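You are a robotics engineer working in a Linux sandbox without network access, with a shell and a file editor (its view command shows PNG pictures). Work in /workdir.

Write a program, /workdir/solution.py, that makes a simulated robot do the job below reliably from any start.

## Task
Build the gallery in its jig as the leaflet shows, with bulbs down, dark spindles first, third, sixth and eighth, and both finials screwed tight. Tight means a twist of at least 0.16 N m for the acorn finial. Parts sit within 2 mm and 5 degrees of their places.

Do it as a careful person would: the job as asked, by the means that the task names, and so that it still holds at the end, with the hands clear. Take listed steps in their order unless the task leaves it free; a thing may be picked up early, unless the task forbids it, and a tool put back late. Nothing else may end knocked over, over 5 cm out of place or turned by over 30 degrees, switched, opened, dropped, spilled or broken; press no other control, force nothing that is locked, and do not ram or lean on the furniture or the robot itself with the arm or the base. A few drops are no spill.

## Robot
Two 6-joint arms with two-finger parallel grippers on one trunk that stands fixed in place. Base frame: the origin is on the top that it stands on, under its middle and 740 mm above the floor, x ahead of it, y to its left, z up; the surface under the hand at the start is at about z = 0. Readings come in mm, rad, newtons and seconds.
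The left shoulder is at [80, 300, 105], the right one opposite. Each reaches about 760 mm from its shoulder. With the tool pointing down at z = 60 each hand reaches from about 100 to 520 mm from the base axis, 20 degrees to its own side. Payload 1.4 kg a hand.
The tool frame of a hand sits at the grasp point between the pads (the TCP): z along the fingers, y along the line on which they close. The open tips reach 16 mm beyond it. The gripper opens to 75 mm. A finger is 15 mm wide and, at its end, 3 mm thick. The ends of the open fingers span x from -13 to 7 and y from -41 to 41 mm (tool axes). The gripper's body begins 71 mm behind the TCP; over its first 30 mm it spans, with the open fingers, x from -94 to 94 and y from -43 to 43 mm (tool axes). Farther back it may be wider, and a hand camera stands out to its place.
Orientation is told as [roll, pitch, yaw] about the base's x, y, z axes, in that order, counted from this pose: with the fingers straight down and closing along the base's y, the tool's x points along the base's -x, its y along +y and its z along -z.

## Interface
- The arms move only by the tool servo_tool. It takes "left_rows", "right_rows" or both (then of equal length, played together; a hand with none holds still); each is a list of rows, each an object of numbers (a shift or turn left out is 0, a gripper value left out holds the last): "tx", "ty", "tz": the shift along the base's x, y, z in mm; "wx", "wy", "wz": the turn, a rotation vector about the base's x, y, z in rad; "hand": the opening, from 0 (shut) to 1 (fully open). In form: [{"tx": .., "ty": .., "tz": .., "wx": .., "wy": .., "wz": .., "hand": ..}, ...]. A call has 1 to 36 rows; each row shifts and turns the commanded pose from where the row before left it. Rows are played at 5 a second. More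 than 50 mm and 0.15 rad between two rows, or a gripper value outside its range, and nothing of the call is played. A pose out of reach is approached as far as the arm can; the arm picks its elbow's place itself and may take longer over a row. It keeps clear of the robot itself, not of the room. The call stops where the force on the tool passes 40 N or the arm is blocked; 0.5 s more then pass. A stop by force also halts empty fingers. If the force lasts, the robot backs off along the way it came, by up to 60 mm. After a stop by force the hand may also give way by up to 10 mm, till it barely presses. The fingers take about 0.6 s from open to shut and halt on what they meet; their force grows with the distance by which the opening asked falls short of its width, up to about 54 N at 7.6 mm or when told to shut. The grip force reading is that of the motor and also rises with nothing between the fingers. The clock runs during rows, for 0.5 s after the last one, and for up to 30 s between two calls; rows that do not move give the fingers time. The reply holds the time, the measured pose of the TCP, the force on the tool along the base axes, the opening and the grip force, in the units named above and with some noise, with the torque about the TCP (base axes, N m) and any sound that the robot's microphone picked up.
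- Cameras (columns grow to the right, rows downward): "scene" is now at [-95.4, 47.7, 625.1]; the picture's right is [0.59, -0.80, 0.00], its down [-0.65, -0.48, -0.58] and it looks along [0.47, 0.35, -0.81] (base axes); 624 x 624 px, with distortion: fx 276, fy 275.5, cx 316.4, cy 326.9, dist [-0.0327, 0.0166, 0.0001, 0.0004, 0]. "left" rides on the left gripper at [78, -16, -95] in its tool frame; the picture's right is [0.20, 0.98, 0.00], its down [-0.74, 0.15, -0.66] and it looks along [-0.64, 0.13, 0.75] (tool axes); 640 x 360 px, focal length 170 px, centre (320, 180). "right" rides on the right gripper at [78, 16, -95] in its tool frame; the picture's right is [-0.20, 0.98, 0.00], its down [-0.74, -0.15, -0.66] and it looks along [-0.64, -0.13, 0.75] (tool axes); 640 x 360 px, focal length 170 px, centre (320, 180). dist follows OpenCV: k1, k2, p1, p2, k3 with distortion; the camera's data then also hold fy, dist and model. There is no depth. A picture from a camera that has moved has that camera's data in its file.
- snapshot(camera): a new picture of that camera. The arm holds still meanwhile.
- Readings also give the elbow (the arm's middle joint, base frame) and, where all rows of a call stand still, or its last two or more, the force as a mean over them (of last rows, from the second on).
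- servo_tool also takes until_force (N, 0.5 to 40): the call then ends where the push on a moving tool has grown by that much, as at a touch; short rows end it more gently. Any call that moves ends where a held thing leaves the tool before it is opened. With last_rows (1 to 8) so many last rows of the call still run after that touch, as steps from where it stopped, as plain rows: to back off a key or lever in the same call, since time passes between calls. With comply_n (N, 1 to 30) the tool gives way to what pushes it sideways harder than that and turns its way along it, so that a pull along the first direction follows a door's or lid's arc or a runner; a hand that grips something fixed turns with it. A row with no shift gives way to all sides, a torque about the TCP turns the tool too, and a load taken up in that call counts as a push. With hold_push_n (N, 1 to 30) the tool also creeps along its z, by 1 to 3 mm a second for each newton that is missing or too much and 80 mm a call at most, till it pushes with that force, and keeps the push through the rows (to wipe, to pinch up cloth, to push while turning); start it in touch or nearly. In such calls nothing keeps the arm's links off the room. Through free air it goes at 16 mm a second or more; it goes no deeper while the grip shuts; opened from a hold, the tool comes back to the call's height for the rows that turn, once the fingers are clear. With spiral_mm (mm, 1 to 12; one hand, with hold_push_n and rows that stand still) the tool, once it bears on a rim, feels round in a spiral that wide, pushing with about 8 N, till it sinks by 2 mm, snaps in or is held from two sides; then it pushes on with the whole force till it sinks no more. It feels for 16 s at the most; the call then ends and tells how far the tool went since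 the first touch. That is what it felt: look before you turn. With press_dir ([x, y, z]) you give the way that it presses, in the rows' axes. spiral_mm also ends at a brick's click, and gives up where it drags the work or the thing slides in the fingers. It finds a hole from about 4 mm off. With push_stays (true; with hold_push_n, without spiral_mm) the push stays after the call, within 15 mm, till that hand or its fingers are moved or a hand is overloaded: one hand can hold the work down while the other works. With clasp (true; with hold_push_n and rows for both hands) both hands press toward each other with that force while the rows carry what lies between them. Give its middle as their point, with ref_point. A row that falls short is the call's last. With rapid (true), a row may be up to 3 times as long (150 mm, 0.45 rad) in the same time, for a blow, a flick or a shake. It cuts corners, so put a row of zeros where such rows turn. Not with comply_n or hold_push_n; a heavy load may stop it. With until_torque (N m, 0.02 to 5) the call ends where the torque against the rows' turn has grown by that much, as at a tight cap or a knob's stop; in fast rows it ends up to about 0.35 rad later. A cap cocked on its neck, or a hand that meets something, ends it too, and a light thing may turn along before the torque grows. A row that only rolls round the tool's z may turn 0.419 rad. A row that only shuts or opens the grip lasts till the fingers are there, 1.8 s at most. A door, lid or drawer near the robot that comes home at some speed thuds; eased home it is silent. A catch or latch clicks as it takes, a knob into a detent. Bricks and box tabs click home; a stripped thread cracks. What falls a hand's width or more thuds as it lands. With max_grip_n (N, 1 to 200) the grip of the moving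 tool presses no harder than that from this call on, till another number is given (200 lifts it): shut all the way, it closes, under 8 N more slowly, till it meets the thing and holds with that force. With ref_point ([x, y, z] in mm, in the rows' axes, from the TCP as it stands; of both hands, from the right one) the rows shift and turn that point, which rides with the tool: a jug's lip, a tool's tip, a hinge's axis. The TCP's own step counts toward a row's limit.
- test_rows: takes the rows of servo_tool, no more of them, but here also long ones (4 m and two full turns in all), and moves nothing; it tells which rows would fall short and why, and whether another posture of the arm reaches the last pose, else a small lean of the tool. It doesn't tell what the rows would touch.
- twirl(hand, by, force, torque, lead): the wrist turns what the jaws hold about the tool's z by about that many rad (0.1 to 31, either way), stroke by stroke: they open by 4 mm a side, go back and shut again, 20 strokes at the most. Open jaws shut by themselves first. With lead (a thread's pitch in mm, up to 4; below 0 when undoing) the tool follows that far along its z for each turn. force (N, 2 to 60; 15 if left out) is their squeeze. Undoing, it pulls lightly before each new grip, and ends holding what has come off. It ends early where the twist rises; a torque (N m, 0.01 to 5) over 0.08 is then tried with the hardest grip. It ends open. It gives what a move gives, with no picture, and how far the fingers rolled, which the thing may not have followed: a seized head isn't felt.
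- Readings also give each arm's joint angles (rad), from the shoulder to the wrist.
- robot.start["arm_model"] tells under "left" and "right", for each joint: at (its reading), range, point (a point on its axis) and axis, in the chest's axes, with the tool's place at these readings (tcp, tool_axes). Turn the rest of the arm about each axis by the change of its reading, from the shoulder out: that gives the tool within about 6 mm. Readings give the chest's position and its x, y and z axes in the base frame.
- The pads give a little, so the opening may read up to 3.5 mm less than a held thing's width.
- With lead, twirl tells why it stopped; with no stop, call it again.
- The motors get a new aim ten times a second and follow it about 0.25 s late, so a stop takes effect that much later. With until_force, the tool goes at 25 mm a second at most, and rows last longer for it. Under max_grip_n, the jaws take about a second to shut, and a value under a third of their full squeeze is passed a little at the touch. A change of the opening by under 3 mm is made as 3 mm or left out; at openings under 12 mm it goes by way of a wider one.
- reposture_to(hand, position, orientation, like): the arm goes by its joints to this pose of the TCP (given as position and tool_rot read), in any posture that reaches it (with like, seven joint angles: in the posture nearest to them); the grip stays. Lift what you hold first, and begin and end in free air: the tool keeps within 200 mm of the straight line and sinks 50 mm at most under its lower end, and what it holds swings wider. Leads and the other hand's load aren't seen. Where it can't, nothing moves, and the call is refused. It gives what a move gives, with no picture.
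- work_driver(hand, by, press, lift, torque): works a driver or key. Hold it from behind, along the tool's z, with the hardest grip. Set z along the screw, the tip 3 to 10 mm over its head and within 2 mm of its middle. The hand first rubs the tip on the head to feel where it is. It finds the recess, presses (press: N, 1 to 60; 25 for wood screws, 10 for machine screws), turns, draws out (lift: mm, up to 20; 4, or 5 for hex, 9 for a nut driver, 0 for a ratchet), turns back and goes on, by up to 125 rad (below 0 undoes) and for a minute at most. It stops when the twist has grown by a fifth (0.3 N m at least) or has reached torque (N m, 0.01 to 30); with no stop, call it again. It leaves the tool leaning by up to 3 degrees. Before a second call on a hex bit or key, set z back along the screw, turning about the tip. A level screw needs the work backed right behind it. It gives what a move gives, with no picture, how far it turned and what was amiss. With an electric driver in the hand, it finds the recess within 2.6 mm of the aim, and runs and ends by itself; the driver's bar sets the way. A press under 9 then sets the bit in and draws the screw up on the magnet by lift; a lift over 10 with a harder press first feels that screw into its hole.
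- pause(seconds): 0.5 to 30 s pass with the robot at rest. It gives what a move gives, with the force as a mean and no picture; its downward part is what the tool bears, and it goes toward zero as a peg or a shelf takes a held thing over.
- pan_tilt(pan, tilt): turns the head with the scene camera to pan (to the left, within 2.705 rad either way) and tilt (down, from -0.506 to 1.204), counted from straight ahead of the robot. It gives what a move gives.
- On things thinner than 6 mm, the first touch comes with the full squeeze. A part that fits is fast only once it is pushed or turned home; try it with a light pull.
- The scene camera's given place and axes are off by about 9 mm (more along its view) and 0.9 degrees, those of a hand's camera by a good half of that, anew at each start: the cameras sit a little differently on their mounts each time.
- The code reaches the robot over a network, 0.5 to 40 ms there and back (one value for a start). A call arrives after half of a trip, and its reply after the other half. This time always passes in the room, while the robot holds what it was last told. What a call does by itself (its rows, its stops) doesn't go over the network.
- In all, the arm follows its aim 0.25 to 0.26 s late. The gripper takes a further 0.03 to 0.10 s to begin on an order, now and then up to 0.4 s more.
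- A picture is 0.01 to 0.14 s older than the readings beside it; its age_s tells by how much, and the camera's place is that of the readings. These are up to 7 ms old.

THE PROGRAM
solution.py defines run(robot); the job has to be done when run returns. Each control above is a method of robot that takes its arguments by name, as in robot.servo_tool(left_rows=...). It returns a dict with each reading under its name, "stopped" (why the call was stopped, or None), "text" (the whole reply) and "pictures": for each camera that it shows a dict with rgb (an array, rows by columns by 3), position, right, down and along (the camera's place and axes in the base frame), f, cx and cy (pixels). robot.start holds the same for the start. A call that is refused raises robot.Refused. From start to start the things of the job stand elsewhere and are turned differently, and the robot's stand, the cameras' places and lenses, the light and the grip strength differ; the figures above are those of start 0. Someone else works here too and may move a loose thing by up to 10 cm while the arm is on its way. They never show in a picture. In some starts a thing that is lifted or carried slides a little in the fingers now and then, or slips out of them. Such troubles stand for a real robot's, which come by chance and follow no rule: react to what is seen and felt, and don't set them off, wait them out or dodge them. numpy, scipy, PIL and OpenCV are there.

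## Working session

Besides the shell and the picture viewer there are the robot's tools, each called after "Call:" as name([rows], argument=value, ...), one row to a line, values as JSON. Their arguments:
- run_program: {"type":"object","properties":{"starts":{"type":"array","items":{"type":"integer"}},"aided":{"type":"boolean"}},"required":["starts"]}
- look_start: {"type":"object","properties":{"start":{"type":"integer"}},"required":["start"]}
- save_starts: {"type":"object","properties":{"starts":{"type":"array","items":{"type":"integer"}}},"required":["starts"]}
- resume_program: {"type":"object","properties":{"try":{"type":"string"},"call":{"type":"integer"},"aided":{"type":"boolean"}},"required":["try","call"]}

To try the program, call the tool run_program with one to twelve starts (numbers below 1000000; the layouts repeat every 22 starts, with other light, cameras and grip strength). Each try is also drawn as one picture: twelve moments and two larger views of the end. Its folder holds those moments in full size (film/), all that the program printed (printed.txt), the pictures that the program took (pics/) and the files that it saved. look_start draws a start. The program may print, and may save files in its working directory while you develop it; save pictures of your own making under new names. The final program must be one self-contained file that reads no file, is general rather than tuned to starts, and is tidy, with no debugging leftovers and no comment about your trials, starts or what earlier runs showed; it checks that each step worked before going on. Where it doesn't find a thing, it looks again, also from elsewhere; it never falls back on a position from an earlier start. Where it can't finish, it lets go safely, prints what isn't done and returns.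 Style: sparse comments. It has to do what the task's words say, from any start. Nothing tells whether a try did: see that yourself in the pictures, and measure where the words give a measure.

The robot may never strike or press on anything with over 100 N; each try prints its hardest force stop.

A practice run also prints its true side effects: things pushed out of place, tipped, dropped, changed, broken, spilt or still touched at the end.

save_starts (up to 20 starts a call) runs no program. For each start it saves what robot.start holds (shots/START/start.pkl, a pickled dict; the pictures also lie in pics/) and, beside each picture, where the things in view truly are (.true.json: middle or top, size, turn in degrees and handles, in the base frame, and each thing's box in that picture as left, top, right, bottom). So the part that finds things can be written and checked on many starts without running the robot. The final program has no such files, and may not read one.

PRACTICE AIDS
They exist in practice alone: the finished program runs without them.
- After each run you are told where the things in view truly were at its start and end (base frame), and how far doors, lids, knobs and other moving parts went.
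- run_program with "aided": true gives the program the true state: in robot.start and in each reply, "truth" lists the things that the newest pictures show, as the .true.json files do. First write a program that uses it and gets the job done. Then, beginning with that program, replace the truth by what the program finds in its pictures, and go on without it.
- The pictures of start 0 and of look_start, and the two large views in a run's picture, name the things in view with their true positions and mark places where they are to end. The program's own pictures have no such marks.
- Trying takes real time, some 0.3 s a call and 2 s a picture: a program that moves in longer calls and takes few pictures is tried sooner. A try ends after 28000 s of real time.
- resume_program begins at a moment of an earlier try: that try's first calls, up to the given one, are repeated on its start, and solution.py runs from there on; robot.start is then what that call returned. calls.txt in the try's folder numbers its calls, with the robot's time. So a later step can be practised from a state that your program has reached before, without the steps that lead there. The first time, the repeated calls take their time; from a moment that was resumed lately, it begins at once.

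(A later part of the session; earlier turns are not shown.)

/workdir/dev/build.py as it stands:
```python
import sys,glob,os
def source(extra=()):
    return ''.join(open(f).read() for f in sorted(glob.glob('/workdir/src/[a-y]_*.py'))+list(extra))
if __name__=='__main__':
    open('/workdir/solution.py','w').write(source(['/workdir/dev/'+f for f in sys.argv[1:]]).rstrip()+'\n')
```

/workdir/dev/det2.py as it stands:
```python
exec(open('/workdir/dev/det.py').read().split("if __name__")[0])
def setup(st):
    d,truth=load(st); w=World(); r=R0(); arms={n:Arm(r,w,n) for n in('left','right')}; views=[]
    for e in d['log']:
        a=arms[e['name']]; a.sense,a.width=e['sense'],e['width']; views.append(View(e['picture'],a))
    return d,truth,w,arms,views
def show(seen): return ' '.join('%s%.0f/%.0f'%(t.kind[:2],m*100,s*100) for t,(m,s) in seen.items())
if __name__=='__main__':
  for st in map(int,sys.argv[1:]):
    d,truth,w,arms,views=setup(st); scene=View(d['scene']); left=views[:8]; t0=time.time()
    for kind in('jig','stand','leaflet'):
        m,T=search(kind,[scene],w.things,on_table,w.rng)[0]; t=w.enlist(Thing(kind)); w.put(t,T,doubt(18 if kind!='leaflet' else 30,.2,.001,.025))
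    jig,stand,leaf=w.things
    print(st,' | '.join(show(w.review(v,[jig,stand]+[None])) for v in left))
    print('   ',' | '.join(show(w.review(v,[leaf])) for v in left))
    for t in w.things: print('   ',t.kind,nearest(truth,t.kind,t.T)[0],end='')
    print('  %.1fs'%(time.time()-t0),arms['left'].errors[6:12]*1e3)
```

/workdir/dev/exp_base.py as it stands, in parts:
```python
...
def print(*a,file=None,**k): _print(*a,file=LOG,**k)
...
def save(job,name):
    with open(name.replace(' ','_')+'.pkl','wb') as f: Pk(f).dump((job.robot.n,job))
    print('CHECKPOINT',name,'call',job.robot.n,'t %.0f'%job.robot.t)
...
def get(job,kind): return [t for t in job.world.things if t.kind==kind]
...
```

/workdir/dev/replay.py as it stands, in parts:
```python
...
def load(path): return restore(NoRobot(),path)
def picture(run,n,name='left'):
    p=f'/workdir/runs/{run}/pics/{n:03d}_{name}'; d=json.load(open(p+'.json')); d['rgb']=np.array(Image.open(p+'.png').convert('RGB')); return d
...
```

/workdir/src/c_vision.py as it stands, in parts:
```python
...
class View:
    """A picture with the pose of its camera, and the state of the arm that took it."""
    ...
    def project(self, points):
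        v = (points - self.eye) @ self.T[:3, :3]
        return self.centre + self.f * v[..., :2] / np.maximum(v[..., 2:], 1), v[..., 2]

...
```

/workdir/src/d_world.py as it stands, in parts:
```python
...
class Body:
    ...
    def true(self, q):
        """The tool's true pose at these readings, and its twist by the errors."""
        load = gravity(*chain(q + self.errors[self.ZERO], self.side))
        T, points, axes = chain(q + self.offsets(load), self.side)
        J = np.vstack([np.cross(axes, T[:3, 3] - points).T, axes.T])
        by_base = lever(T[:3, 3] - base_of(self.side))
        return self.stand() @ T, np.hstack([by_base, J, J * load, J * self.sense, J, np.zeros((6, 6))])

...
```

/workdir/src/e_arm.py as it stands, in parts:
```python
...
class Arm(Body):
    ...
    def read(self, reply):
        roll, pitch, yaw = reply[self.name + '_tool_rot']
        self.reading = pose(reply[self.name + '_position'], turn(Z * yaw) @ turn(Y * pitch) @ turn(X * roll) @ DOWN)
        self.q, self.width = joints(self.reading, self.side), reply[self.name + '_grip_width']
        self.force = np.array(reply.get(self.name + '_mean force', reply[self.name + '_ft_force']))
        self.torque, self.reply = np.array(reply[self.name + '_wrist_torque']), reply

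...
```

```bash
cd /workdir; python dev/brief.py 037_start110 037_start112 037_start113 037_start114 037_start115 037_start116 037_start117 037_start118 037_start119 037_start121; cat dev/replay.py
```

```text
== 037_start110
 survey  call 48 t 166 fo t0 p4 l6 m96; sp t20 p4 l5 m94; sp t10 p4 l5 m82; sp t20 p4 l5 m85; sp t10 p5 l5 m90; sp t10 p4 l5 m88; sp t10 p4 l5 m94; sp t10 p4 l5 m88; sp t30 p4 l5 m93; po t20 p17 l5 m87; po t20 p19 l7 LEFT 1.8 m79; INSPECT n11 max 0.7 0.6 to t10
  ! VERIFY top rail True 0.79
 p10 l5 m79; to t0 p11 l6 m93;
 fi t30 b-0.7 p4 l5 m95; left tilt 0 span 4.20 tw 0.23 0.32 0.38 0.45
 fi~ t-100 STOP p3 l4 m97;
 fi~ t50
  ! VERIFY finial False 0.00
  ! Trying again: the finial is not where it was.
 fi~ t70 b0.4 p8 l5 m94; left tilt 0 span 3.15 tw 0.06 0.06 0.42 0.50 INSPECT n14 max 0.9 0.5
== 037_start112
 survey  call 50 t 178 fo t10 p8 l7 LEFT 1.7 m97; sp t40 p6 l5 m94; sp t40 p6 l5 m72; sp t30 p5 l5 m96; sp t40 p4 l5 m89; sp t50 p7 l5 m82; sp t40 p7 l6 m94; sp t50 p4 l5 m93; sp t40 p6 l6 m95; po t40 p21 l5 m81; po~ t-70 p35 l7 m62; INSPECT n11 max 0.9 0.7 to t20 p8 l5 m84;
 fi t30 b0.8 p4 l5 m80; left tilt 40 span 1.95 tw 0.32 0.41 0.35 0.51
 fi~ t140 STOP p2 l4 m97;
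 fi~ t70 b-1.4 p7 l5 m90; left tilt 0 span 4.05 tw 0.11 0.32 0.38 0.38 INSPECT n14 max 1.0 1.0
== 037_start113
 survey  call 48 t 167 fo t0 p4 l6 m95; sp t20 p4 l5 m93; sp t10 p4 l5 m86; sp t10 p4 l5 m91; sp t10 p4 l5 m89; sp t10 p5 l5 m90; sp t10 p5 l5 m93; sp t20 p4 l5 m94; sp t30 p4 l5 m96; po t30 p16 l5 m88; po t20 p18 l5 m71; INSPECT n11 max 0.7 0.6 to t0 p7 l5 m81;
 fi t30 b-1.4 p6 l6 m94; left tilt 0 span 3.45 tw 0.22 0.26 0.38 0.44
 fi t30 b-0.3 p4 l5 m92; left tilt 10 span 2.55 tw 0.27 0.25 0.39 0.37 INSPECT n14 max 1.2 1.0
== 037_start114
 survey  call 188 t 626 fo t10 p7 l7 m91; sp t20 p4 l5 m88; sp t20 p5 l5 m89; sp t20 p4 l5 m93; sp t20 p4 l5 m88; sp t20 p5 l5 m81; sp t10 p5 l5 m91; sp t20 p4 l5 m89; sp t30 p5 l5 m90; po~ t50 p17 l5 m61; po t20 p19 l5 m72; INSPECT n11 max 0.6 1.2 to t10
  ! VERIFY top rail True 0.66
 p8 l8 m66;
 fi t30 b0.9 p4 l5 m96; left tilt 10 span 3.30 tw 0.29 0.33 0.25 0.45
 fi t40 b0.7 p8 l6 m89; left tilt 0 span 4.05 tw 0.10 0.28 0.32 0.38
  ! VERIFY spindle True 0.75
 INSPECT n14 max 1.0 1.4
== 037_start115
 survey  call 48 t 166 fo t0 p4 l6 m90; sp t20 p4 l5 m80; sp t10 p5 l5 m78; sp t20 p4 l5 m90; sp t10 p4 l5 m86; sp t10 p4 l5 m82; sp t20 p4 l5 m87; sp t20 p4 l5 m86; sp t30 p4 l5 m88; po t20 p18 l6 m76; po t30 p16 l5 m68; INSPECT n11 max 0.7 1.0 to t10 p7 l5 m83;
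 fi t30 b-0.3 p5 l6 m90; left tilt 0 span 3.30 tw 0.21 0.26 0.32 0.39
 fi t30 b0.7 p4 l5 m81; left tilt 10 span 2.55 tw 0.09 0.22 0.33 0.43 INSPECT n14 max 1.2 0.9
== 037_start116
 survey  call 53 t 180 fo t0 p5 l6 m94; sp t20 p4 l5 m82; sp t20 p4 l5 m82; sp t20 p4 l5 m87; sp t20 p4 l5 m90; sp t20 p5 l5 m84; sp t20 p4 l5 m87; sp t20 p4 l5 m84; sp t30 p5 l5 m90; po t20 p20 l5 m83; po t30 p17 l6 m75; INSPECT n11 max 0.7 1.2 to t10 p8 l5 m78;
 fi t30 b-1.4 p6 l5 m92; left tilt 10 span 3.00 tw 0.08 0.14 0.37 0.44
 fi~ t130 STOP p3 l4 m83;
 fi~ t70 b0.4 p7 l5 m95; left tilt 0 span 4.05 tw 0.03 0.07 0.15 0.59 INSPECT n14 max 0.6 1.2
== 037_start117
 survey  call 65 t 239 fo t0 p6 l6 m97; sp t20 p5 l5 m94; sp t10 p4 l5 m83; sp t10 p4 l5 m93; sp t10 p4 l5 m85; sp t10 p4 l5 m93; sp t10 p4 l5 m91; sp t20 p4 l5 m89; sp t20 p4 l5 m95; po t30 p23 l5 m87; po~ t-50 p24 l6 m82; INSPECT n11 max 0.7 0.9 to t10 p8 l5 m89;
 fi~ t-110 STOP p2 l4 m90;
 fi~ t70 b-1.8 p7 l5 m91; left tilt 0 span 4.20 tw 0.25 0.32 0.38 0.42
 fi~ t140 STOP p2 l5 m95;
 fi~R t50 b-0.5 p6 l5 m87; left tilt 0 span 4.20 tw 0.11 0.20 0.35 0.41
  ! VERIFY spindle True 0.83
  ! VERIFY spindle True 0.86
  ! VERIFY spindle True 0.88
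  ! VERIFY post True 0.60
 INSPECT n14 max 1.1 1.1
== 037_start118
 survey  call 53 t 177 fo t0 p6 l7 m95; sp t10 p4 l5 m90; sp t20 p4 l5 m93; sp t20 p4 l5 m95; sp t20 p4 l5 m91; sp t20 p4 l5 m95; sp t20 p4 l5 m94; sp t20 p4 l5 m94; sp t30 p4 l5 m95; po t20 p18 l6 m82; po t50 p24 l5 m74; INSPECT n11 max 1.0 1.2 to t10 p7 l5 m96;
 fi t40 b0.4 p12 l8 m88; left tilt 10 span 2.85 tw 0.20 0.24 0.38 0.39
 fi t40
  ! VERIFY finial False 0.22
  ! Trying again: the finial is not where it was.
 fi t30 b0.7 p5 l5 m90; left tilt 10 span 3.00 tw 0.12 0.20 0.38 0.38 INSPECT n14 max 0.9 1.2
== 037_start119
 survey  call 64 t 236 fo t0 p4 l6 m96; sp t20 p4 l5 m91; sp t10 p4 l5 m96; sp t10 p4 l5 m94; sp t10 p4 l5 m95; sp t10 p4 l5 m83; sp t10 p4 l5 m95; sp t10 p6 l6 m89; sp t20 p4 l5 m95; po t20 p21 l6 m90; po t20 p16 l5 m83; INSPECT n11 max 0.9 1.3 to t0 p10 l5 m90;
 fi t20 b0.5 p4 l5 m93; left tilt 0 span 4.20 tw 0.23 0.34 0.34 0.38
 fi t30 b0.4 p4 l5 m94; left tilt 0 span 4.20 tw 0.24 0.20 0.36 0.42
  ! VERIFY spindle True 0.84
  ! VERIFY spindle True 0.85
  ! VERIFY spindle True 0.91
  ! VERIFY post True 0.75
 INSPECT n14 max 0.6 0.9
== 037_start121
 survey  call 48 t 173 fo t10 p5 l7 m88; sp t20 p4 l5 m90; sp t20 p4 l5 m85; sp t20 p5 l5 m85; sp t20 p4 l5 m87; sp t20 p4 l5 m78; sp t10 p4 l5 m93; sp t20 p4 l5 m93; sp t20 p4 l5 m92; po t30 p27 l7 LEFT 1.4 m85; po t30 p18 l5 m69; INSPECT n11 max 1.0 0.9 to t10 p7 l5 m94;
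 fi t30 b0.5 p6 l7 m84; left tilt 20 span 2.55 tw 0.32 0.18 0.40 0.37
 fi t20 b0.3 p4 l5 m86; left tilt 0 span 3.15 tw 0.25 0.29 0.34 0.42 INSPECT n14 max 1.0 1.5
import sys,json,glob,os; sys.path.insert(0,'/workdir/dev'); os.makedirs('/tmp/rp',exist_ok=True)
import build; _cwd=os.getcwd(); os.chdir('/tmp/rp'); exec(build.source(['/workdir/dev/devlib.py','/workdir/dev/exp_base.py'])); os.chdir(_cwd)
print=_print
from PIL import Image
class NoRobot:
    start={}; Refused=Exception
def load(path): return restore(NoRobot(),path)
def picture(run,n,name='left'):
    p=f'/workdir/runs/{run}/pics/{n:03d}_{name}'; d=json.load(open(p+'.json')); d['rgb']=np.array(Image.open(p+'.png').convert('RGB')); return d
def state(run,k):
    u=Up(open(f'/workdir/runs/{run}/st{k:03d}.pk','rb')); u.spy=Spy(NoRobot()); n,(J,png,f,c,T,arm,st)=u.load()
    v=View(dict(rgb=cv2.imdecode(png,1),f=f,cx=c[0]+.35,cy=c[1]+.35,position=T[:3,3],right=T[:3,0],down=T[:3,1],along=T[:3,2]),arm)
    return J,v
def mocked(J):
    exec(open('/workdir/dev/mock.py').read().split("if __name__")[0],globals()); mockify(); m=Mock(0)
    for a in J.arms: m.T[a.name]=a.sent; m.w[a.name]=a.width; a.read(m.reply())
    J.robot._r=m; globals()['save']=lambda *a:None; return m
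def explain():
    global route
    _r=route
    def route(arm,room,goal,widths,load):
        r=_r(arm,room,goal,widths,load)
        if r is None:
            for nm,q in (('start',joints(arm.sent,arm.side)),('goal',goal)):
                for lift in (0,25,30,35,40):
                    q=raised(q,arm.side,lift) if lift else q; T=arm.true(q)[0]; _,p,ax=chain(q,arm.side)
                    print(nm,q,T[:3,3],np.array([room.hand_clearance(T,arm.side,max(widths),50),room.clearance(*arm_balls(p,ax,arm.side),50),elbow_room(T,p,arm.side),room.clearance(carry(T,load[0]),0,50) if load else 0]))
            raise SystemExit
        return r
```

```bash
cd /workdir; ls runs/037_start120/pics | head -40; cat dev/mont.py; cat dev/devlib.py; head -30 runs/037_start120/calls.txt | cut -c1-150
```

```text
000_left.json
000_left.png
000_right.json
000_right.png
000_scene.json
000_scene.png
006_left.json
006_left.png
008_left.json
008_left.png
011_left.json
011_left.png
013_left.json
013_left.png
016_left.json
016_left.png
018_left.json
018_left.png
021_left.json
021_left.png
023_left.json
023_left.png
025_left.json
025_left.png
028_left.json
028_left.png
029_scene.json
029_scene.png
032_left.json
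032_left.png
034_left.json
034_left.png
037_left.json
037_left.png
044_left.json
044_left.png
046_left.json
046_left.png
048_left.json
048_left.png
import sys
from PIL import Image, ImageDraw
def mont(files,out,cols=2,scale=1.0,rot=True,crop=None):
    ims=[]
    for f in files:
        im=Image.open(f).convert('RGB')
        if crop: im=im.crop(crop)
        if rot and 'scene' not in f: im=im.rotate(180)
        im=im.resize((int(im.width*scale),int(im.height*scale)),Image.BICUBIC)
        ImageDraw.Draw(im).text((3,3),f.split('/')[-1],fill=(255,0,255))
        ims.append(im)
    w=max(i.width for i in ims);h=max(i.height for i in ims)
    W=Image.new('RGB',(w*cols,h*((len(ims)+cols-1)//cols)))
    for i,im in enumerate(ims): W.paste(im,((i%cols)*w,(i//cols)*h))
    W.save(out)
if __name__=='__main__':
    import argparse
    p=argparse.ArgumentParser(); p.add_argument('files',nargs='+'); p.add_argument('-o',default='/tmp/m.png'); p.add_argument('-c',type=int,default=2); p.add_argument('-s',type=float,default=1); p.add_argument('-n',action='store_true'); p.add_argument('--crop',default=None)
    a=p.parse_args(); mont(a.files,a.o,a.c,a.s,not a.n,tuple(map(int,a.crop.split(','))) if a.crop else None)
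import sys,pickle,time,os,copy
np.set_printoptions(precision=2,suppress=True,linewidth=200)
def overlay(view,world,k=2,box=None,things=None):
    im=view.rgb.copy(); im[view.mask>0]=(im[view.mask>0]*.6).astype(np.uint8)+np.uint8([0,0,40]); im=cv2.resize(im,None,fx=k,fy=k,interpolation=cv2.INTER_CUBIC)
    for t in things or world.things:
        e=Edges.of(view,t.shape,t.place,[(o.shape,o.place) for o in world.things if o is not t])
        col=(0,255,255) if (t.match or 0)>.45 else (255,0,255)
        for a,b in zip(e.pixels,e.normal):
            d=b[::-1]*[1,-1]*.6*k; c=(a+.5)*k-.5
            cv2.line(im,tuple(np.round((c-d)*16).astype(int)),tuple(np.round((c+d)*16).astype(int)),col,1,cv2.LINE_AA,4)
    if box: im=im[box[1]*k:box[3]*k,box[0]*k:box[2]*k]
    return im[::-1,::-1].copy()
def from_truth(truth):
    out=[]
    for t in truth:
        if 'yaw' not in t: continue
        n=t['name']; x,y,z=t['centre']; yaw=np.radians(t['yaw']); lo=t['foot_top_z'][0]
        if t['tilt']>3: continue
        if n=='gallery jig': out.append(('jig',flat(x,y,0,yaw),n))
        elif 'board' in n: out.append(('stand' if 'right' in n else 'board',flat(x,y,0,yaw+np.pi/2),n))
        else:
            for k in ('foot rail','top rail','spindle','post','finial'):
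                if k in n: out.append((k,flat(x,y,lo,yaw),n))
    return out
1 1.4 s servo_tool
2 2.5 s servo_tool
3 5.2 s servo_tool
4 6.6 s servo_tool
5 6.6 s snapshot
6 10.0 s servo_tool
7 10.0 s snapshot
8 14.2 s servo_tool
9 14.2 s snapshot
10 18.4 s servo_tool
11 18.4 s snapshot
12 21.7 s servo_tool
13 21.7 s snapshot
14 23.9 s servo_tool
15 23.9 s snapshot
16 27.5 s servo_tool
17 27.5 s snapshot
18 29.6 s servo_tool
19 29.6 s snapshot
20 31.6 s servo_tool
21 31.6 s snapshot
22 34.2 s servo_tool
23 34.2 s snapshot
24 34.3 s snapshot
25 66.6 s servo_tool
26 66.6 s snapshot
27 69.2 s servo_tool
28 69.2 s snapshot
29 71.7 s servo_tool
30 71.7 s snapshot
```

```bash
cd /workdir; mkdir -p /tmp/rp; cat > /tmp/s1.py <<'E'
exec(open('/workdir/dev/replay.py').read())
spots={'037_start120':(129,681,11),'037_start111':(346,820,11),'037_start114':(138,676,11),'036_start106':(432,603,11)}
rows=[]
for run,p in spots.items():
    ns=sorted(int(os.path.basename(f)[:3]) for f in glob.glob(f'/workdir/runs/{run}/pics/*_left.png'))[1:11]
    row=[]
    for n in ns:
        v=View(picture(run,n)); px,d=v.project(np.array(p,float))
        if d>20 and 0<px[0]<640 and 0<px[1]<360:
            c=cv2.getRectSubPix(v.rgb,(70,70),(float(px[0]),float(px[1]))); c=cv2.resize(c[::-1,::-1],None,fx=3,fy=3,interpolation=cv2.INTER_CUBIC).copy()
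            cv2.putText(c,'%s %d d%.0f'%(run[-3:],n,d),(2,12),0,.45,(255,0,255)); row.append(c)
    row=(row+[np.zeros((210,210,3),np.uint8)]*8)[:8]; rows.append(np.hstack(row))
Image.fromarray(np.vstack(rows)).save('/tmp/m.png')
E
python /tmp/s1.py
```

```text
(no output)
```

View /tmp/m.png

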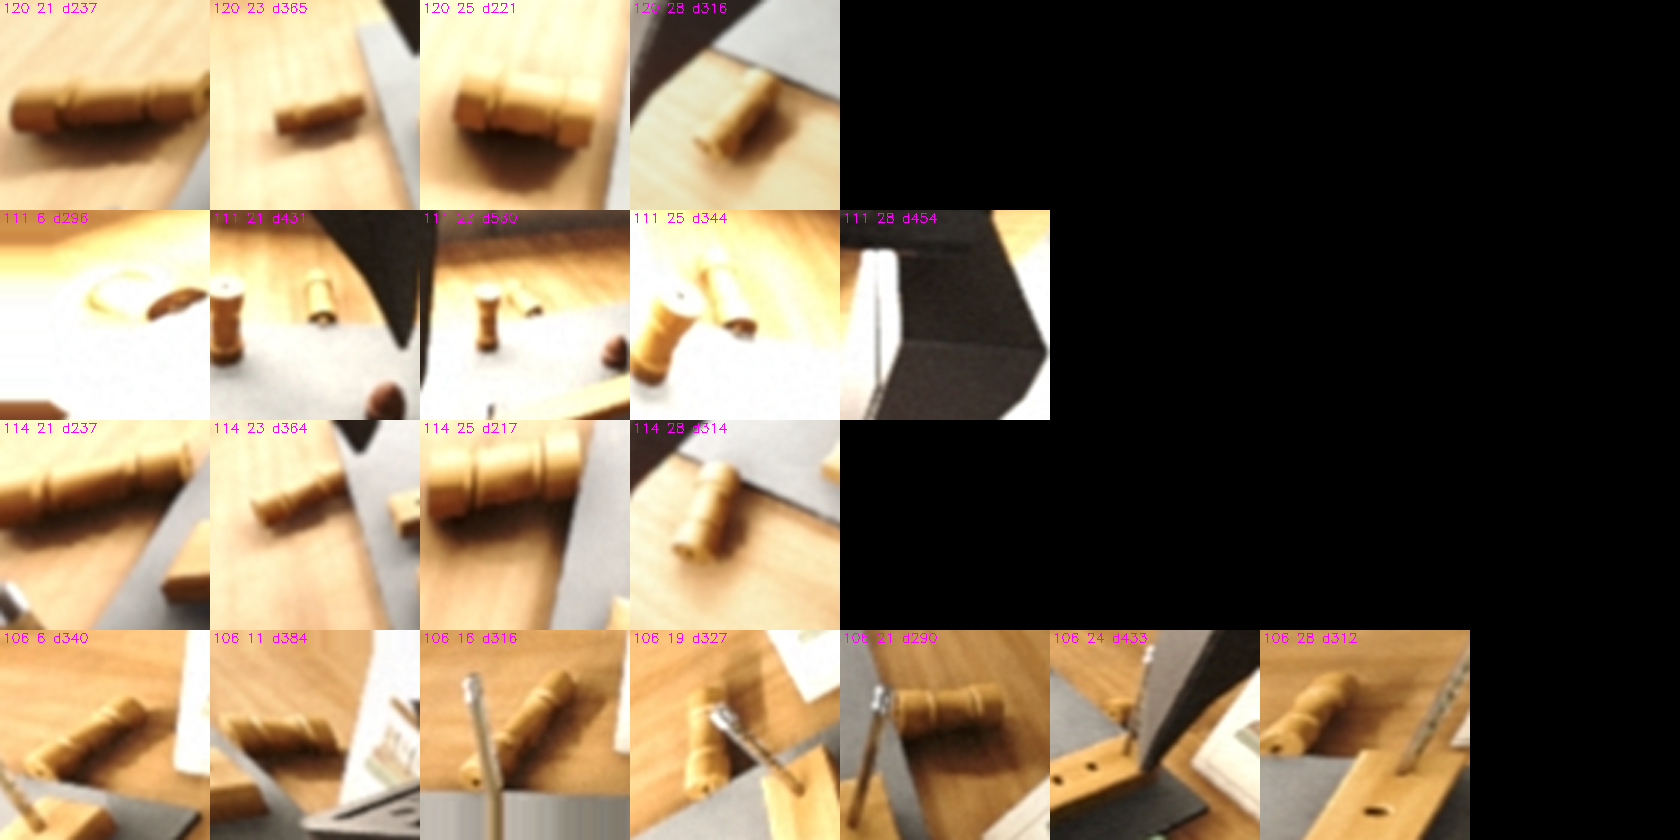

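```bash
cd /workdir; cat dev/det6.py; head -3 runs/037_start120/q.txt; ls runs/037_start120 | head -20; ls runs; cat runs/037_start120/pics/021_left.json; ls shots | head -30; python - <<'E'
import pickle
d=pickle.load(open('/workdir/shots/0/start.pkl','rb')) if __import__('os').path.exists('/workdir/shots/0/start.pkl') else None
print(d and d.keys())
E
```

```text
exec(open('/workdir/dev/det2.py').read().rsplit("if __name__",1)[0])
def crops(views,kind,T,n=3,k=4,h=24):
    sh=SHAPES[kind]; c=carry(T,sh.middle); out=[]
    for v in sorted(views,key=lambda v:norm(v.eye-c)):
        p,d=v.project(c)
        if len(out)<n and v.shows(p,d):
            x,y=p.astype(int); im=np.pad(v.rgb,((h,h),(h,h),(0,0)))[y:y+2*h,x:x+2*h]; im=cv2.resize(im,None,fx=k,fy=k,interpolation=cv2.INTER_CUBIC)
            for q in Edges.of(v,sh,T,[]).pixels: cv2.circle(im,tuple(((q-[x-h,y-h]+.5)*k).astype(int)),1,(0,255,255),-1)
            out.append(im[::-1,::-1])
    return np.hstack(out+[np.zeros((2*h*k,2*h*k,3),np.uint8)]*(n-len(out))).copy()
if __name__=='__main__':
  rows=[]
  for arg in sys.argv[1:]:
    st,kd=arg.split(':'); st=int(st)
    d,truth=load(st); left=[View(e['picture']) for e in d['log'][:8]]; rng=np.random.default_rng(st)
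    for kind,known,targets,Ts,masks in pickle.load(open(f'/tmp/cal{st}.pkl','rb')):
        if kind!=kd: continue
        things=[]
        for k,T in known: t=Thing(k); t.T=T; things.append(t)
        for v,T,m in zip(left,Ts,masks): v.T=T; v.mask=np.unpackbits(m).reshape(360,640); mask_known(v,things)
        res=search(kind,left,things,lambda p:norm(p[:,:2]-base_of(1)[:2])<700,rng); sh=SHAPES[kind]; picked=[]; ims=[]
        for m,T in res:
            c=carry(T,sh.middle)
            if len(picked)<5 and all(norm(c-p)>25 for p in picked):
                picked.append(c); im=crops(left,kind,T,2); e=min(norm(c-t[0]) for t in targets)
                cv2.putText(im,'%s %.2f (%.0f,%.0f) e%.0f'%(arg,m,c[0],c[1],e),(3,14),0,.5,(255,0,255),2); ims.append(im)
        rows.append(np.hstack(ims+[ims[0]*0]*(5-len(ims))))
  cv2.imwrite('/tmp/m.png',np.vstack(rows)[...,::-1])
1.00000 1.00000 0.00360 0.36452 1.19052 1.48550 1.56477 0.00860 0.00318 0.36864 1.18692 1.48602 1.56861 0.00814 -3.20000 -0.90000 -3.60000 0.02000 -0.06000 -0.02000 0.00673 -1.00000 -1.00000 1.00000 0.00998 0.00641 0.00200 0.36800 0.00000 1.18900 1.48500 1.56700 0.00900
2.00000 -1.00000 0.00368 0.36120 1.19929 1.47606 1.56783 0.01268 0.00139 0.35814 1.20941 1.47099 1.56607 0.01233 -0.40000 0.00000 -2.00000 -0.01000 -0.07000 0.01000 0.00590 -1.00000 -1.00000 1.00000 0.00798 0.00561 0.00000 0.36000 0.00000 1.20800 1.47300 1.56600 0.01200
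3.00000 -1.00000 0.00008 -0.49253 1.25146 1.08266 1.57091 0.00000 0.01704 -0.49633 1.25900 1.08191 1.58090 0.00677 0.60000 0.00000 -0.80000 0.04000 -0.03000 0.00000 -1.00000 -1.00000 1.00000 -1.00000 0.66516 -1.00000 0.01900 -0.49600 0.00000 1.25800 1.08200 1.58500 0.00700
calls.txt
film
film.png
log.txt
ov001.jpg
ov002.jpg
ov003.jpg
ov004.jpg
ov005.jpg
ov006.jpg
ov007.jpg
ov008.jpg
ov009.jpg
ov010.jpg
ov011.jpg
ov012.jpg
ov013.jpg
ov014.jpg
ov015.jpg
ov016.jpg
002_start1
004_start1
005_start1
006_start3
006_start6
007_start13
008_start13
009_start13
010_start13
010_start3
011_start13
012_start13
012_start3
013_start3
014_start3
015_start3
016_start3
017_start3
018_start3
019_start3
020_start3
021_start3
022_start44
022_start45
022_start46
022_start47
022_start48
022_start49
022_start50
022_start51
022_start52
022_start53
022_start54
023_start55
023_start56
023_start57
023_start58
023_start59
023_start60
023_start61
023_start62
023_start63
023_start64
023_start65
024_start44
024_start45
024_start46
024_start51
025_start44
025_start47
026_start3
027_start46
027_start47
028_start46
029_start46
029_start51
030_start44
030_start45
030_start48
030_start55
030_start60
030_start61
031_start44
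032_start44
033_start44
033_start49
033_start50
033_start52
033_start53
033_start54
034_start56
034_start57
034_start58
034_start59
034_start62
034_start63
034_start64
034_start65
035_start59
036_start100
036_start101
036_start102
036_start103
036_start104
036_start105
036_start106
036_start107
036_start108
036_start109
037_start110
037_start111
037_start112
037_start113
037_start114
037_start115
037_start116
037_start117
037_start118
037_start119
037_start120
037_start121
{"position": [302.6, 447.1, 263.3], "right": [-0.9241, 0.3049, -0.2303], "down": [-0.0466, 0.5081, 0.8601], "along": [0.3792, 0.8055, -0.4553], "f": 170.2, "cx": 320.0, "cy": 180.0, "age_s": 0.097}0
1
10
11
12
13
14
15
16
17
18
19
2
20
21
22
23
24
25
26
27
28
29
3
30
31
32
33
34
35
dict_keys(['stopped', 'text', 'time', 'left_position', 'left_tool_rot', 'left_ft_force', 'left_wrist_torque', 'left_grip_width', 'left_grasp_force', 'left_joint angles', 'left_elbow', 'right_position', 'right_tool_rot', 'right_ft_force', 'right_wrist_torque', 'right_grip_width', 'right_grasp_force', 'right_joint angles', 'right_elbow', 'chest position', 'chest axes', 'head pan, tilt', 'pictures', 'arm_model'])
```

```bash
cd /workdir; python dev/mont.py runs/037_start120/pics/0{06,21,23,25,28}_left.png runs/037_start111/pics/0{21,23,25}_left.png -c 2 -s 1.2
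```

```text
(no output)
```

View /tmp/m.png

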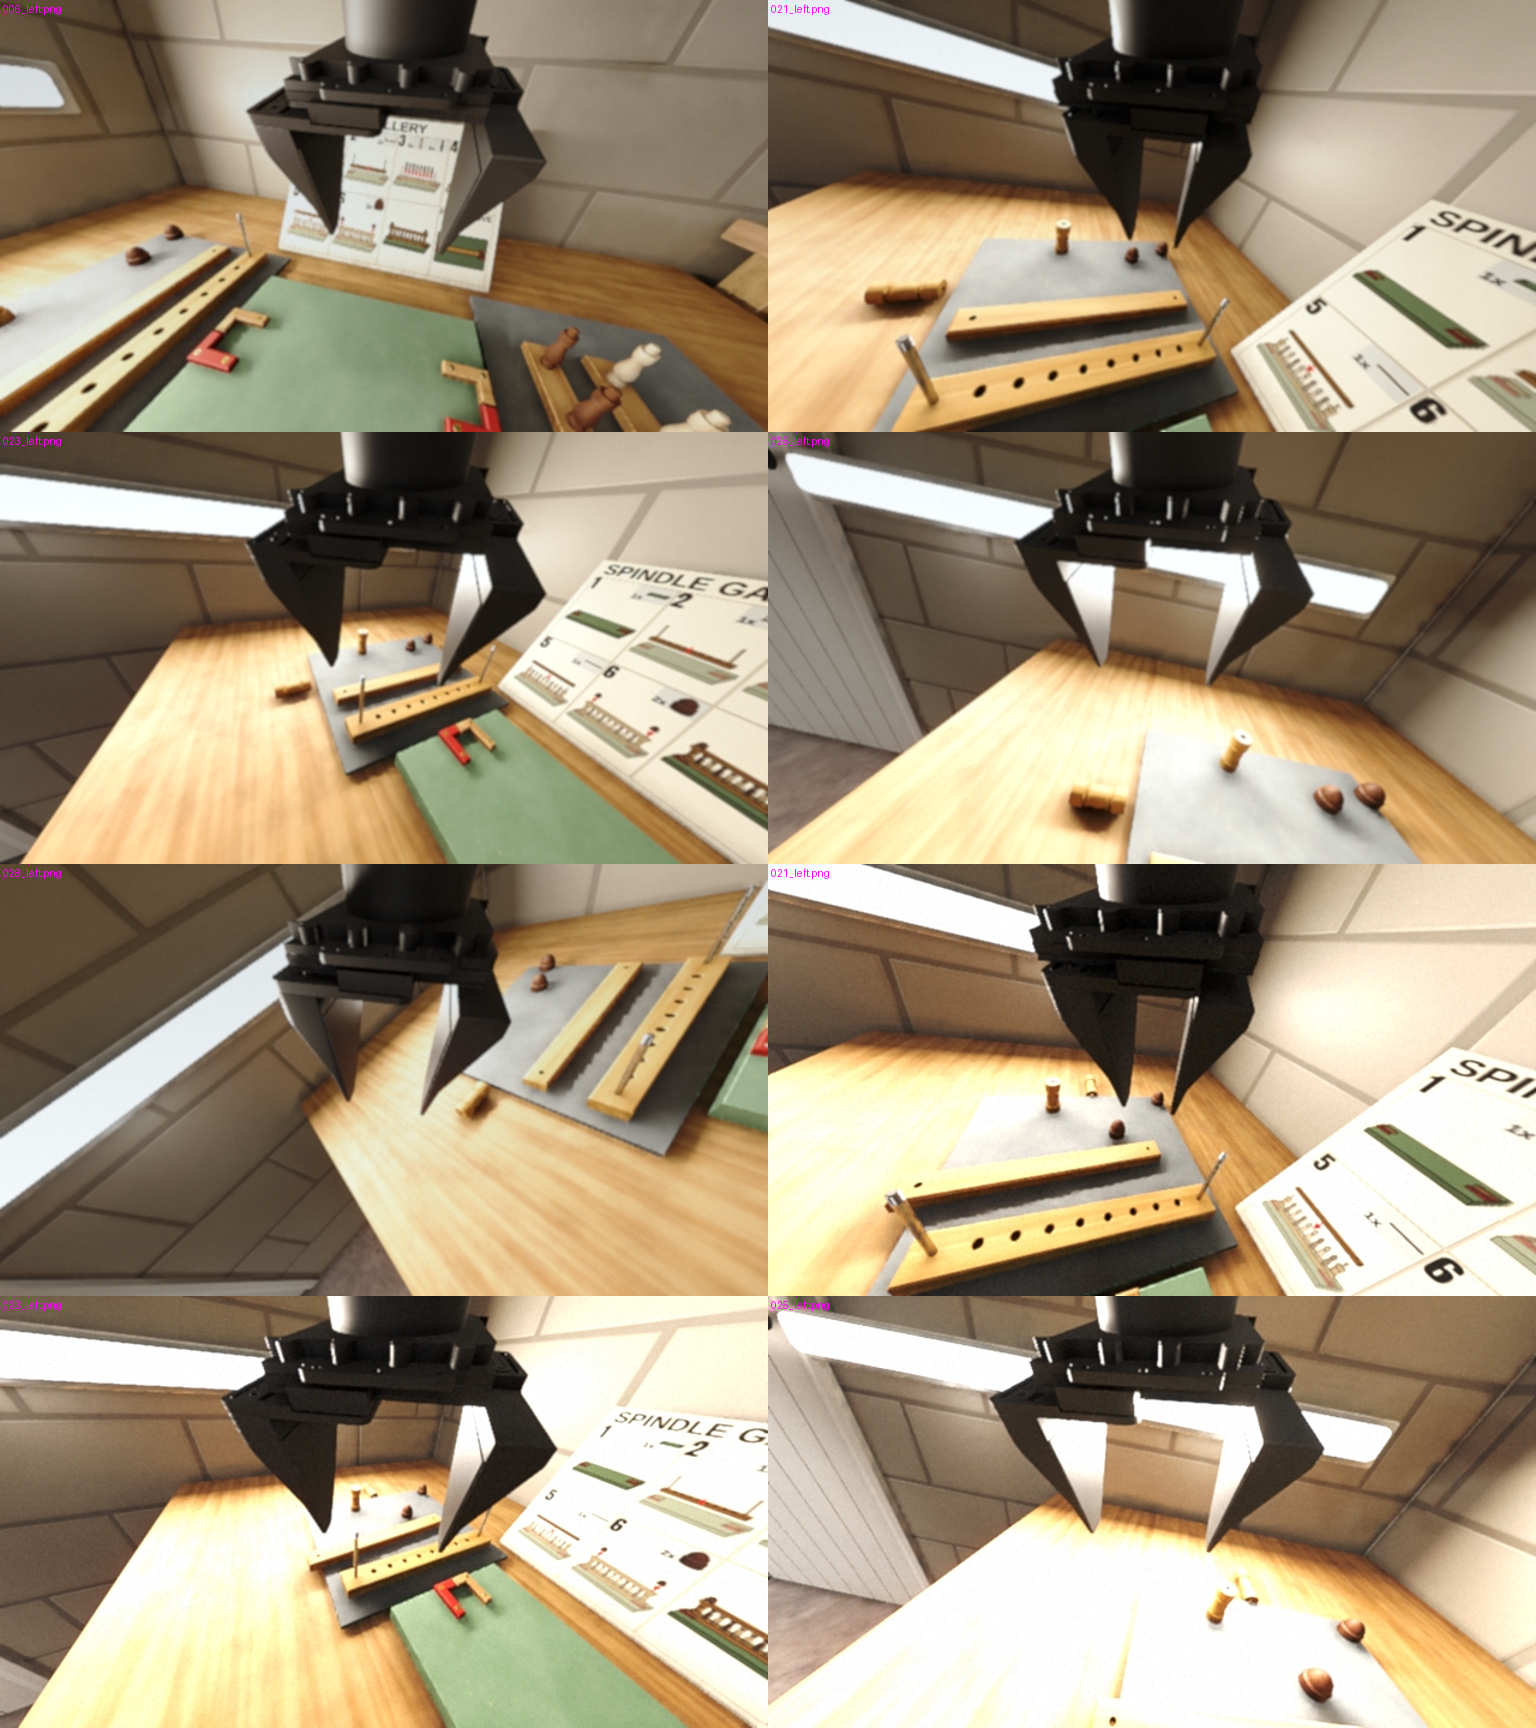

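```bash
cd /workdir; ls runs/037_start120 | grep -v -E "^ov|^st"; ls shots/4 shots/4/pics; python - <<'E'
import json,glob
for s in range(22):
    seen={}
    for f in glob.glob(f'/workdir/shots/{s}/pics/*.true.json'):
        d=json.load(open(f)); d=d if isinstance(d,list) else d.get('things',d)
        for t in d:
            if any(k in t['name'] for k in('post','finial','left gallery')): seen[(t['name'][:5],tuple(round(x) for x in t['centre']))]=t.get('tilt')
    print(s,' '.join('%s%s'%k for k in sorted(seen)))
E
cat runs/037_start120/printed.txt | head; cat dev/mock.py
```

```text
calls.txt
film
film.png
log.txt
pics
printed.txt
q.txt
solution.py
shots/4:
pics
start.pkl

shots/4/pics:
000_left.json
000_left.png
000_left.true.json
000_right.json
000_right.png
000_right.true.json
000_scene.json
000_scene.png
000_scene.true.json
0 acorn(353, 769, 25) acorn(428, 757, 14) end p(130, 781, 39) end p(185, 735, 39)
1 acorn(381, 683, 25) acorn(483, 766, 25) end p(279, 749, 39) end p(346, 820, 11)
2 acorn(584, 519, 12) end p(176, 456, 30) end p(310, 575, 11) left (385, 395, 5)
3 acorn(349, 750, 25) acorn(388, 677, 25) end p(106, 746, 39) end p(205, 762, 39)
4 acorn(455, 774, 25) acorn(464, 688, 25) end p(138, 676, 11) end p(361, 670, 39)
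5 acorn(300, 747, 25) acorn(389, 771, 25) end p(150, 739, 39) end p(213, 781, 39)
6 acorn(450, 705, 25) acorn(528, 743, 14) end p(218, 734, 39) end p(374, 722, 39)
7 acorn(327, 821, 13) acorn(431, 727, 12) end p(102, 831, 11) end p(254, 781, 39)
8 acorn(386, 768, 25) acorn(488, 745, 25) end p(219, 722, 39) end p(439, 786, 39)
9 acorn(349, 779, 25) acorn(350, 705, 25) end p(149, 764, 39) end p(247, 680, 39)
10 acorn(417, 730, 25) acorn(488, 749, 25) end p(129, 681, 11) end p(292, 755, 39)
11 acorn(381, 696, 25) acorn(453, 648, 25) end p(187, 736, 39) end p(350, 642, 39)
12 acorn(401, 538, 25) acorn(484, 482, 25) end p(249, 571, 39) end p(330, 553, 39)
13 acorn(439, 734, 25) acorn(490, 764, 25) end p(245, 750, 39) end p(347, 697, 39)
14 acorn(396, 764, 25) acorn(490, 724, 25) end p(174, 711, 39) end p(491, 787, 39)
15 acorn(321, 753, 25) acorn(351, 672, 25) end p(108, 757, 39) end p(255, 779, 39)
16 acorn(342, 682, 25) acorn(414, 761, 20) end p(144, 730, 39) end p(268, 759, 39)
17 acorn(463, 355, 25) acorn(496, 425, 25) end p(210, 523, 39) end p(417, 373, 39)
18 acorn(359, 771, 25) acorn(370, 713, 25) end p(117, 659, 39) end p(432, 603, 11)
19 acorn(352, 691, 25) acorn(381, 745, 25) end p(139, 788, 39) end p(478, 666, 30)
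20 acorn(391, 812, 14) acorn(392, 724, 25) end p(24, 743, 30) end p(271, 775, 39)
21 acorn(411, 686, 25) acorn(452, 782, 25) end p(203, 697, 39) end p(355, 776, 39)
FAILED the post is not to be found
done 0 t 571.6
import sys,json,glob; sys.path.insert(0,'/workdir/dev')
def layout(st):
    T={}
    for k in (st%22,st%22+22):
      for f in glob.glob(f'/workdir/shots/{k}/pics/*.true.json'):
        J=json.load(open(f))
        for t in (J if isinstance(J,list) else J['things']):
            if 'yaw' in t: T[(t['name'],round(t['centre'][0]/30),round(t['centre'][1]/30))]=t
    return list(T.values())
class Mock:
    class Refused(Exception): pass
    def __init__(s,st):
        d=pickle.load(open(f'/workdir/shots/{st}/start.pkl','rb')); s.truth=layout(st); s.t=0; s.w={'left':75.,'right':75.}; s.T={}; s.stop=0; s.mz=0
        for h in s.w:
            r,p,y=d[h+'_tool_rot']; s.T[h]=pose(d[h+'_position'],turn(Z*y)@turn(Y*p)@turn(X*r)@DOWN)
        s.start=s.reply(); s.start['pictures']=d['pictures']
    def reply(s):
        from scipy.spatial.transform import Rotation as Ro
        r=dict(stopped=None,text='',time=s.t,truth=s.truth)
        for h in s.w:
            r.update({h+'_position':s.T[h][:3,3].tolist(),h+'_tool_rot':Ro.from_matrix(s.T[h][:3,:3]@DOWN).as_euler('xyz').tolist(),h+'_grip_width':s.w[h],h+'_ft_force':[0,0,0],h+'_wrist_torque':[0,0,max(0,s.mz-6*2*np.pi)*.8],h+'_grasp_force':0})
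        return r
    def servo_tool(s,left_rows=None,right_rows=None,**k):
        for h,rows in(('left',left_rows),('right',right_rows)):
            for r in rows or []:
                d=np.array([r.get(x,0) for x in('tx','ty','tz','wx','wy','wz')]); assert norm(d[:3])<=50 and (norm(d[3:])<=.15 or k.get('rapid')),d
                s.T[h]=nudged(s.T[h],d); s.t+=.2; q=joints(s.T[h],1 if h=='left' else -1)
                if leeway(q)<-.02: print('MOCK out of reach',h,q)
                if 'hand' in r: s.w[h]=r['hand']*75 if r['hand']>0 else s.stop
                if s.w[h]==s.stop: s.mz-=d[5]
        s.t+=.5; return s.reply()
def mockify():
    Arm.snapshot=lambda a: None
    def study(s,v):
        NL[0]+=1
        for t in s.world.things: t.match=t.share=1
    Scout.study=study; take=Hands.take; screw=Builder.screw; lose=Thing.lose
    def tk(s,arm,thing,grip,*a,**k): s.robot._r.stop=grip.width-1; return take(s,arm,thing,grip,*a,**k)
    def sc(s,*a): s.robot._r.mz=0; return screw(s,*a)
    def ls(t): t.was=t.place; lose(t)
    def loc(s,t):
        T=t.was
        if t.kind=='finial' and lean(T)>1: T=flat(*t.last_seen[:2],level(s.known(),t.last_seen[None])[0],heading(T[:3,2]))@RESTS['finial'][2]
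        s.world.put(t,T,doubt(1,1,.01,.01))
    Hands.take=tk; Builder.screw=sc; Thing.lose=ls; Scout.locate=loc
def mock_job(st,turn_by=0):
    m=Mock(st); J=Builder(Spy(m)); w=J.world; L,R=J.arms; L.ready=R.ready=True
    for a in J.arms: a.follow([raised(a.q,a.side,40)])
    R.follow([joints(stance(-1,*PARK['right']),-1)])
    seen=[]
    def add(kind,T,**k):
        if any(kind==a and norm(b-T[:3,3])<20 for a,b in seen): return
        seen.append((kind,T[:3,3])); t=next((o for o in w.owners if isinstance(o,Thing) and o.kind==kind and o.T is None),None) or J.new(kind); w.put(t,T,doubt(1,1,.01,.01),**k); return t
    for kind,T,n in from_truth(m.truth):
        if kind!='spindle': add(kind,T)
    pass
    for t in m.truth:
        if t['tilt']>3:
            kind='post' if 'post' in t['name'] else 'finial'; x,y,z=t['centre']; out=heading(np.array([x-60,y-300]))
            yaw=np.radians(LYING.get((st%22,round(x/100)),np.degrees(out)))+turn_by
            add(kind,flat(x,y,0,yaw)@RESTS[kind][1+(t['tilt']>100)] if t['tilt']>60 else flat(x,y,z,yaw)@spin(Y*np.radians(t['tilt']))@pose(-14*Z))
        if 'leaflet' in t['name']: add('leaflet',flat(*t['centre'][:2],0,np.radians(t['yaw']))@pose(-29*Y))
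    if st%22==2: add('finial',flat(536,428,9))
    if not get(J,'leaflet'): add('leaflet',flat(J.jig.T[0,3]+260,J.jig.T[1,3],0,-np.pi/2))
    sp=[t for t in m.truth if 'spindle' in t['name']]; P=np.array([t['centre'] for t in sp]); pass
    if not get(J,'stand'): add('stand',flat(P[:,0].min()+100,P[:,1].min(),0))
    for t in sp:
        o=add('spindle',flat(*t['centre'][:2],12),on=get(J,'stand')[0])
        if o: o.sunk=9; (J.dark if 'dark' in t['name'] else J.pale).append(o)
    return J
LYING={(0,4):-21,(1,3):90,(2,6):-25,(2,3):99,(7,4):-9,(7,3):86,(7,1):100}
if __name__=='__main__':
    import os; os.makedirs('/tmp/mock',exist_ok=True); os.chdir('/tmp/mock')
    exec(open('/workdir/solution.py').read()); mockify()
    def save(*a): pass
    def print(*a,**k):
        if not str(a[0]).startswith(('   ','LETGO')): _print(*a,flush=True)
    for st in sys.argv[1:]:
        print('=====',st); J=mock_job(int(st)); print([len(x) for x in (J.dark,J.pale,J.posts,J.finials)])
        try: J.build()
        except Exception as e:
            import traceback; _print(traceback.format_exc()[-600:])
        print('time %.0f'%J.robot.t,'calls',J.robot.n,'looks',NL[0]); NL[0]=0
```

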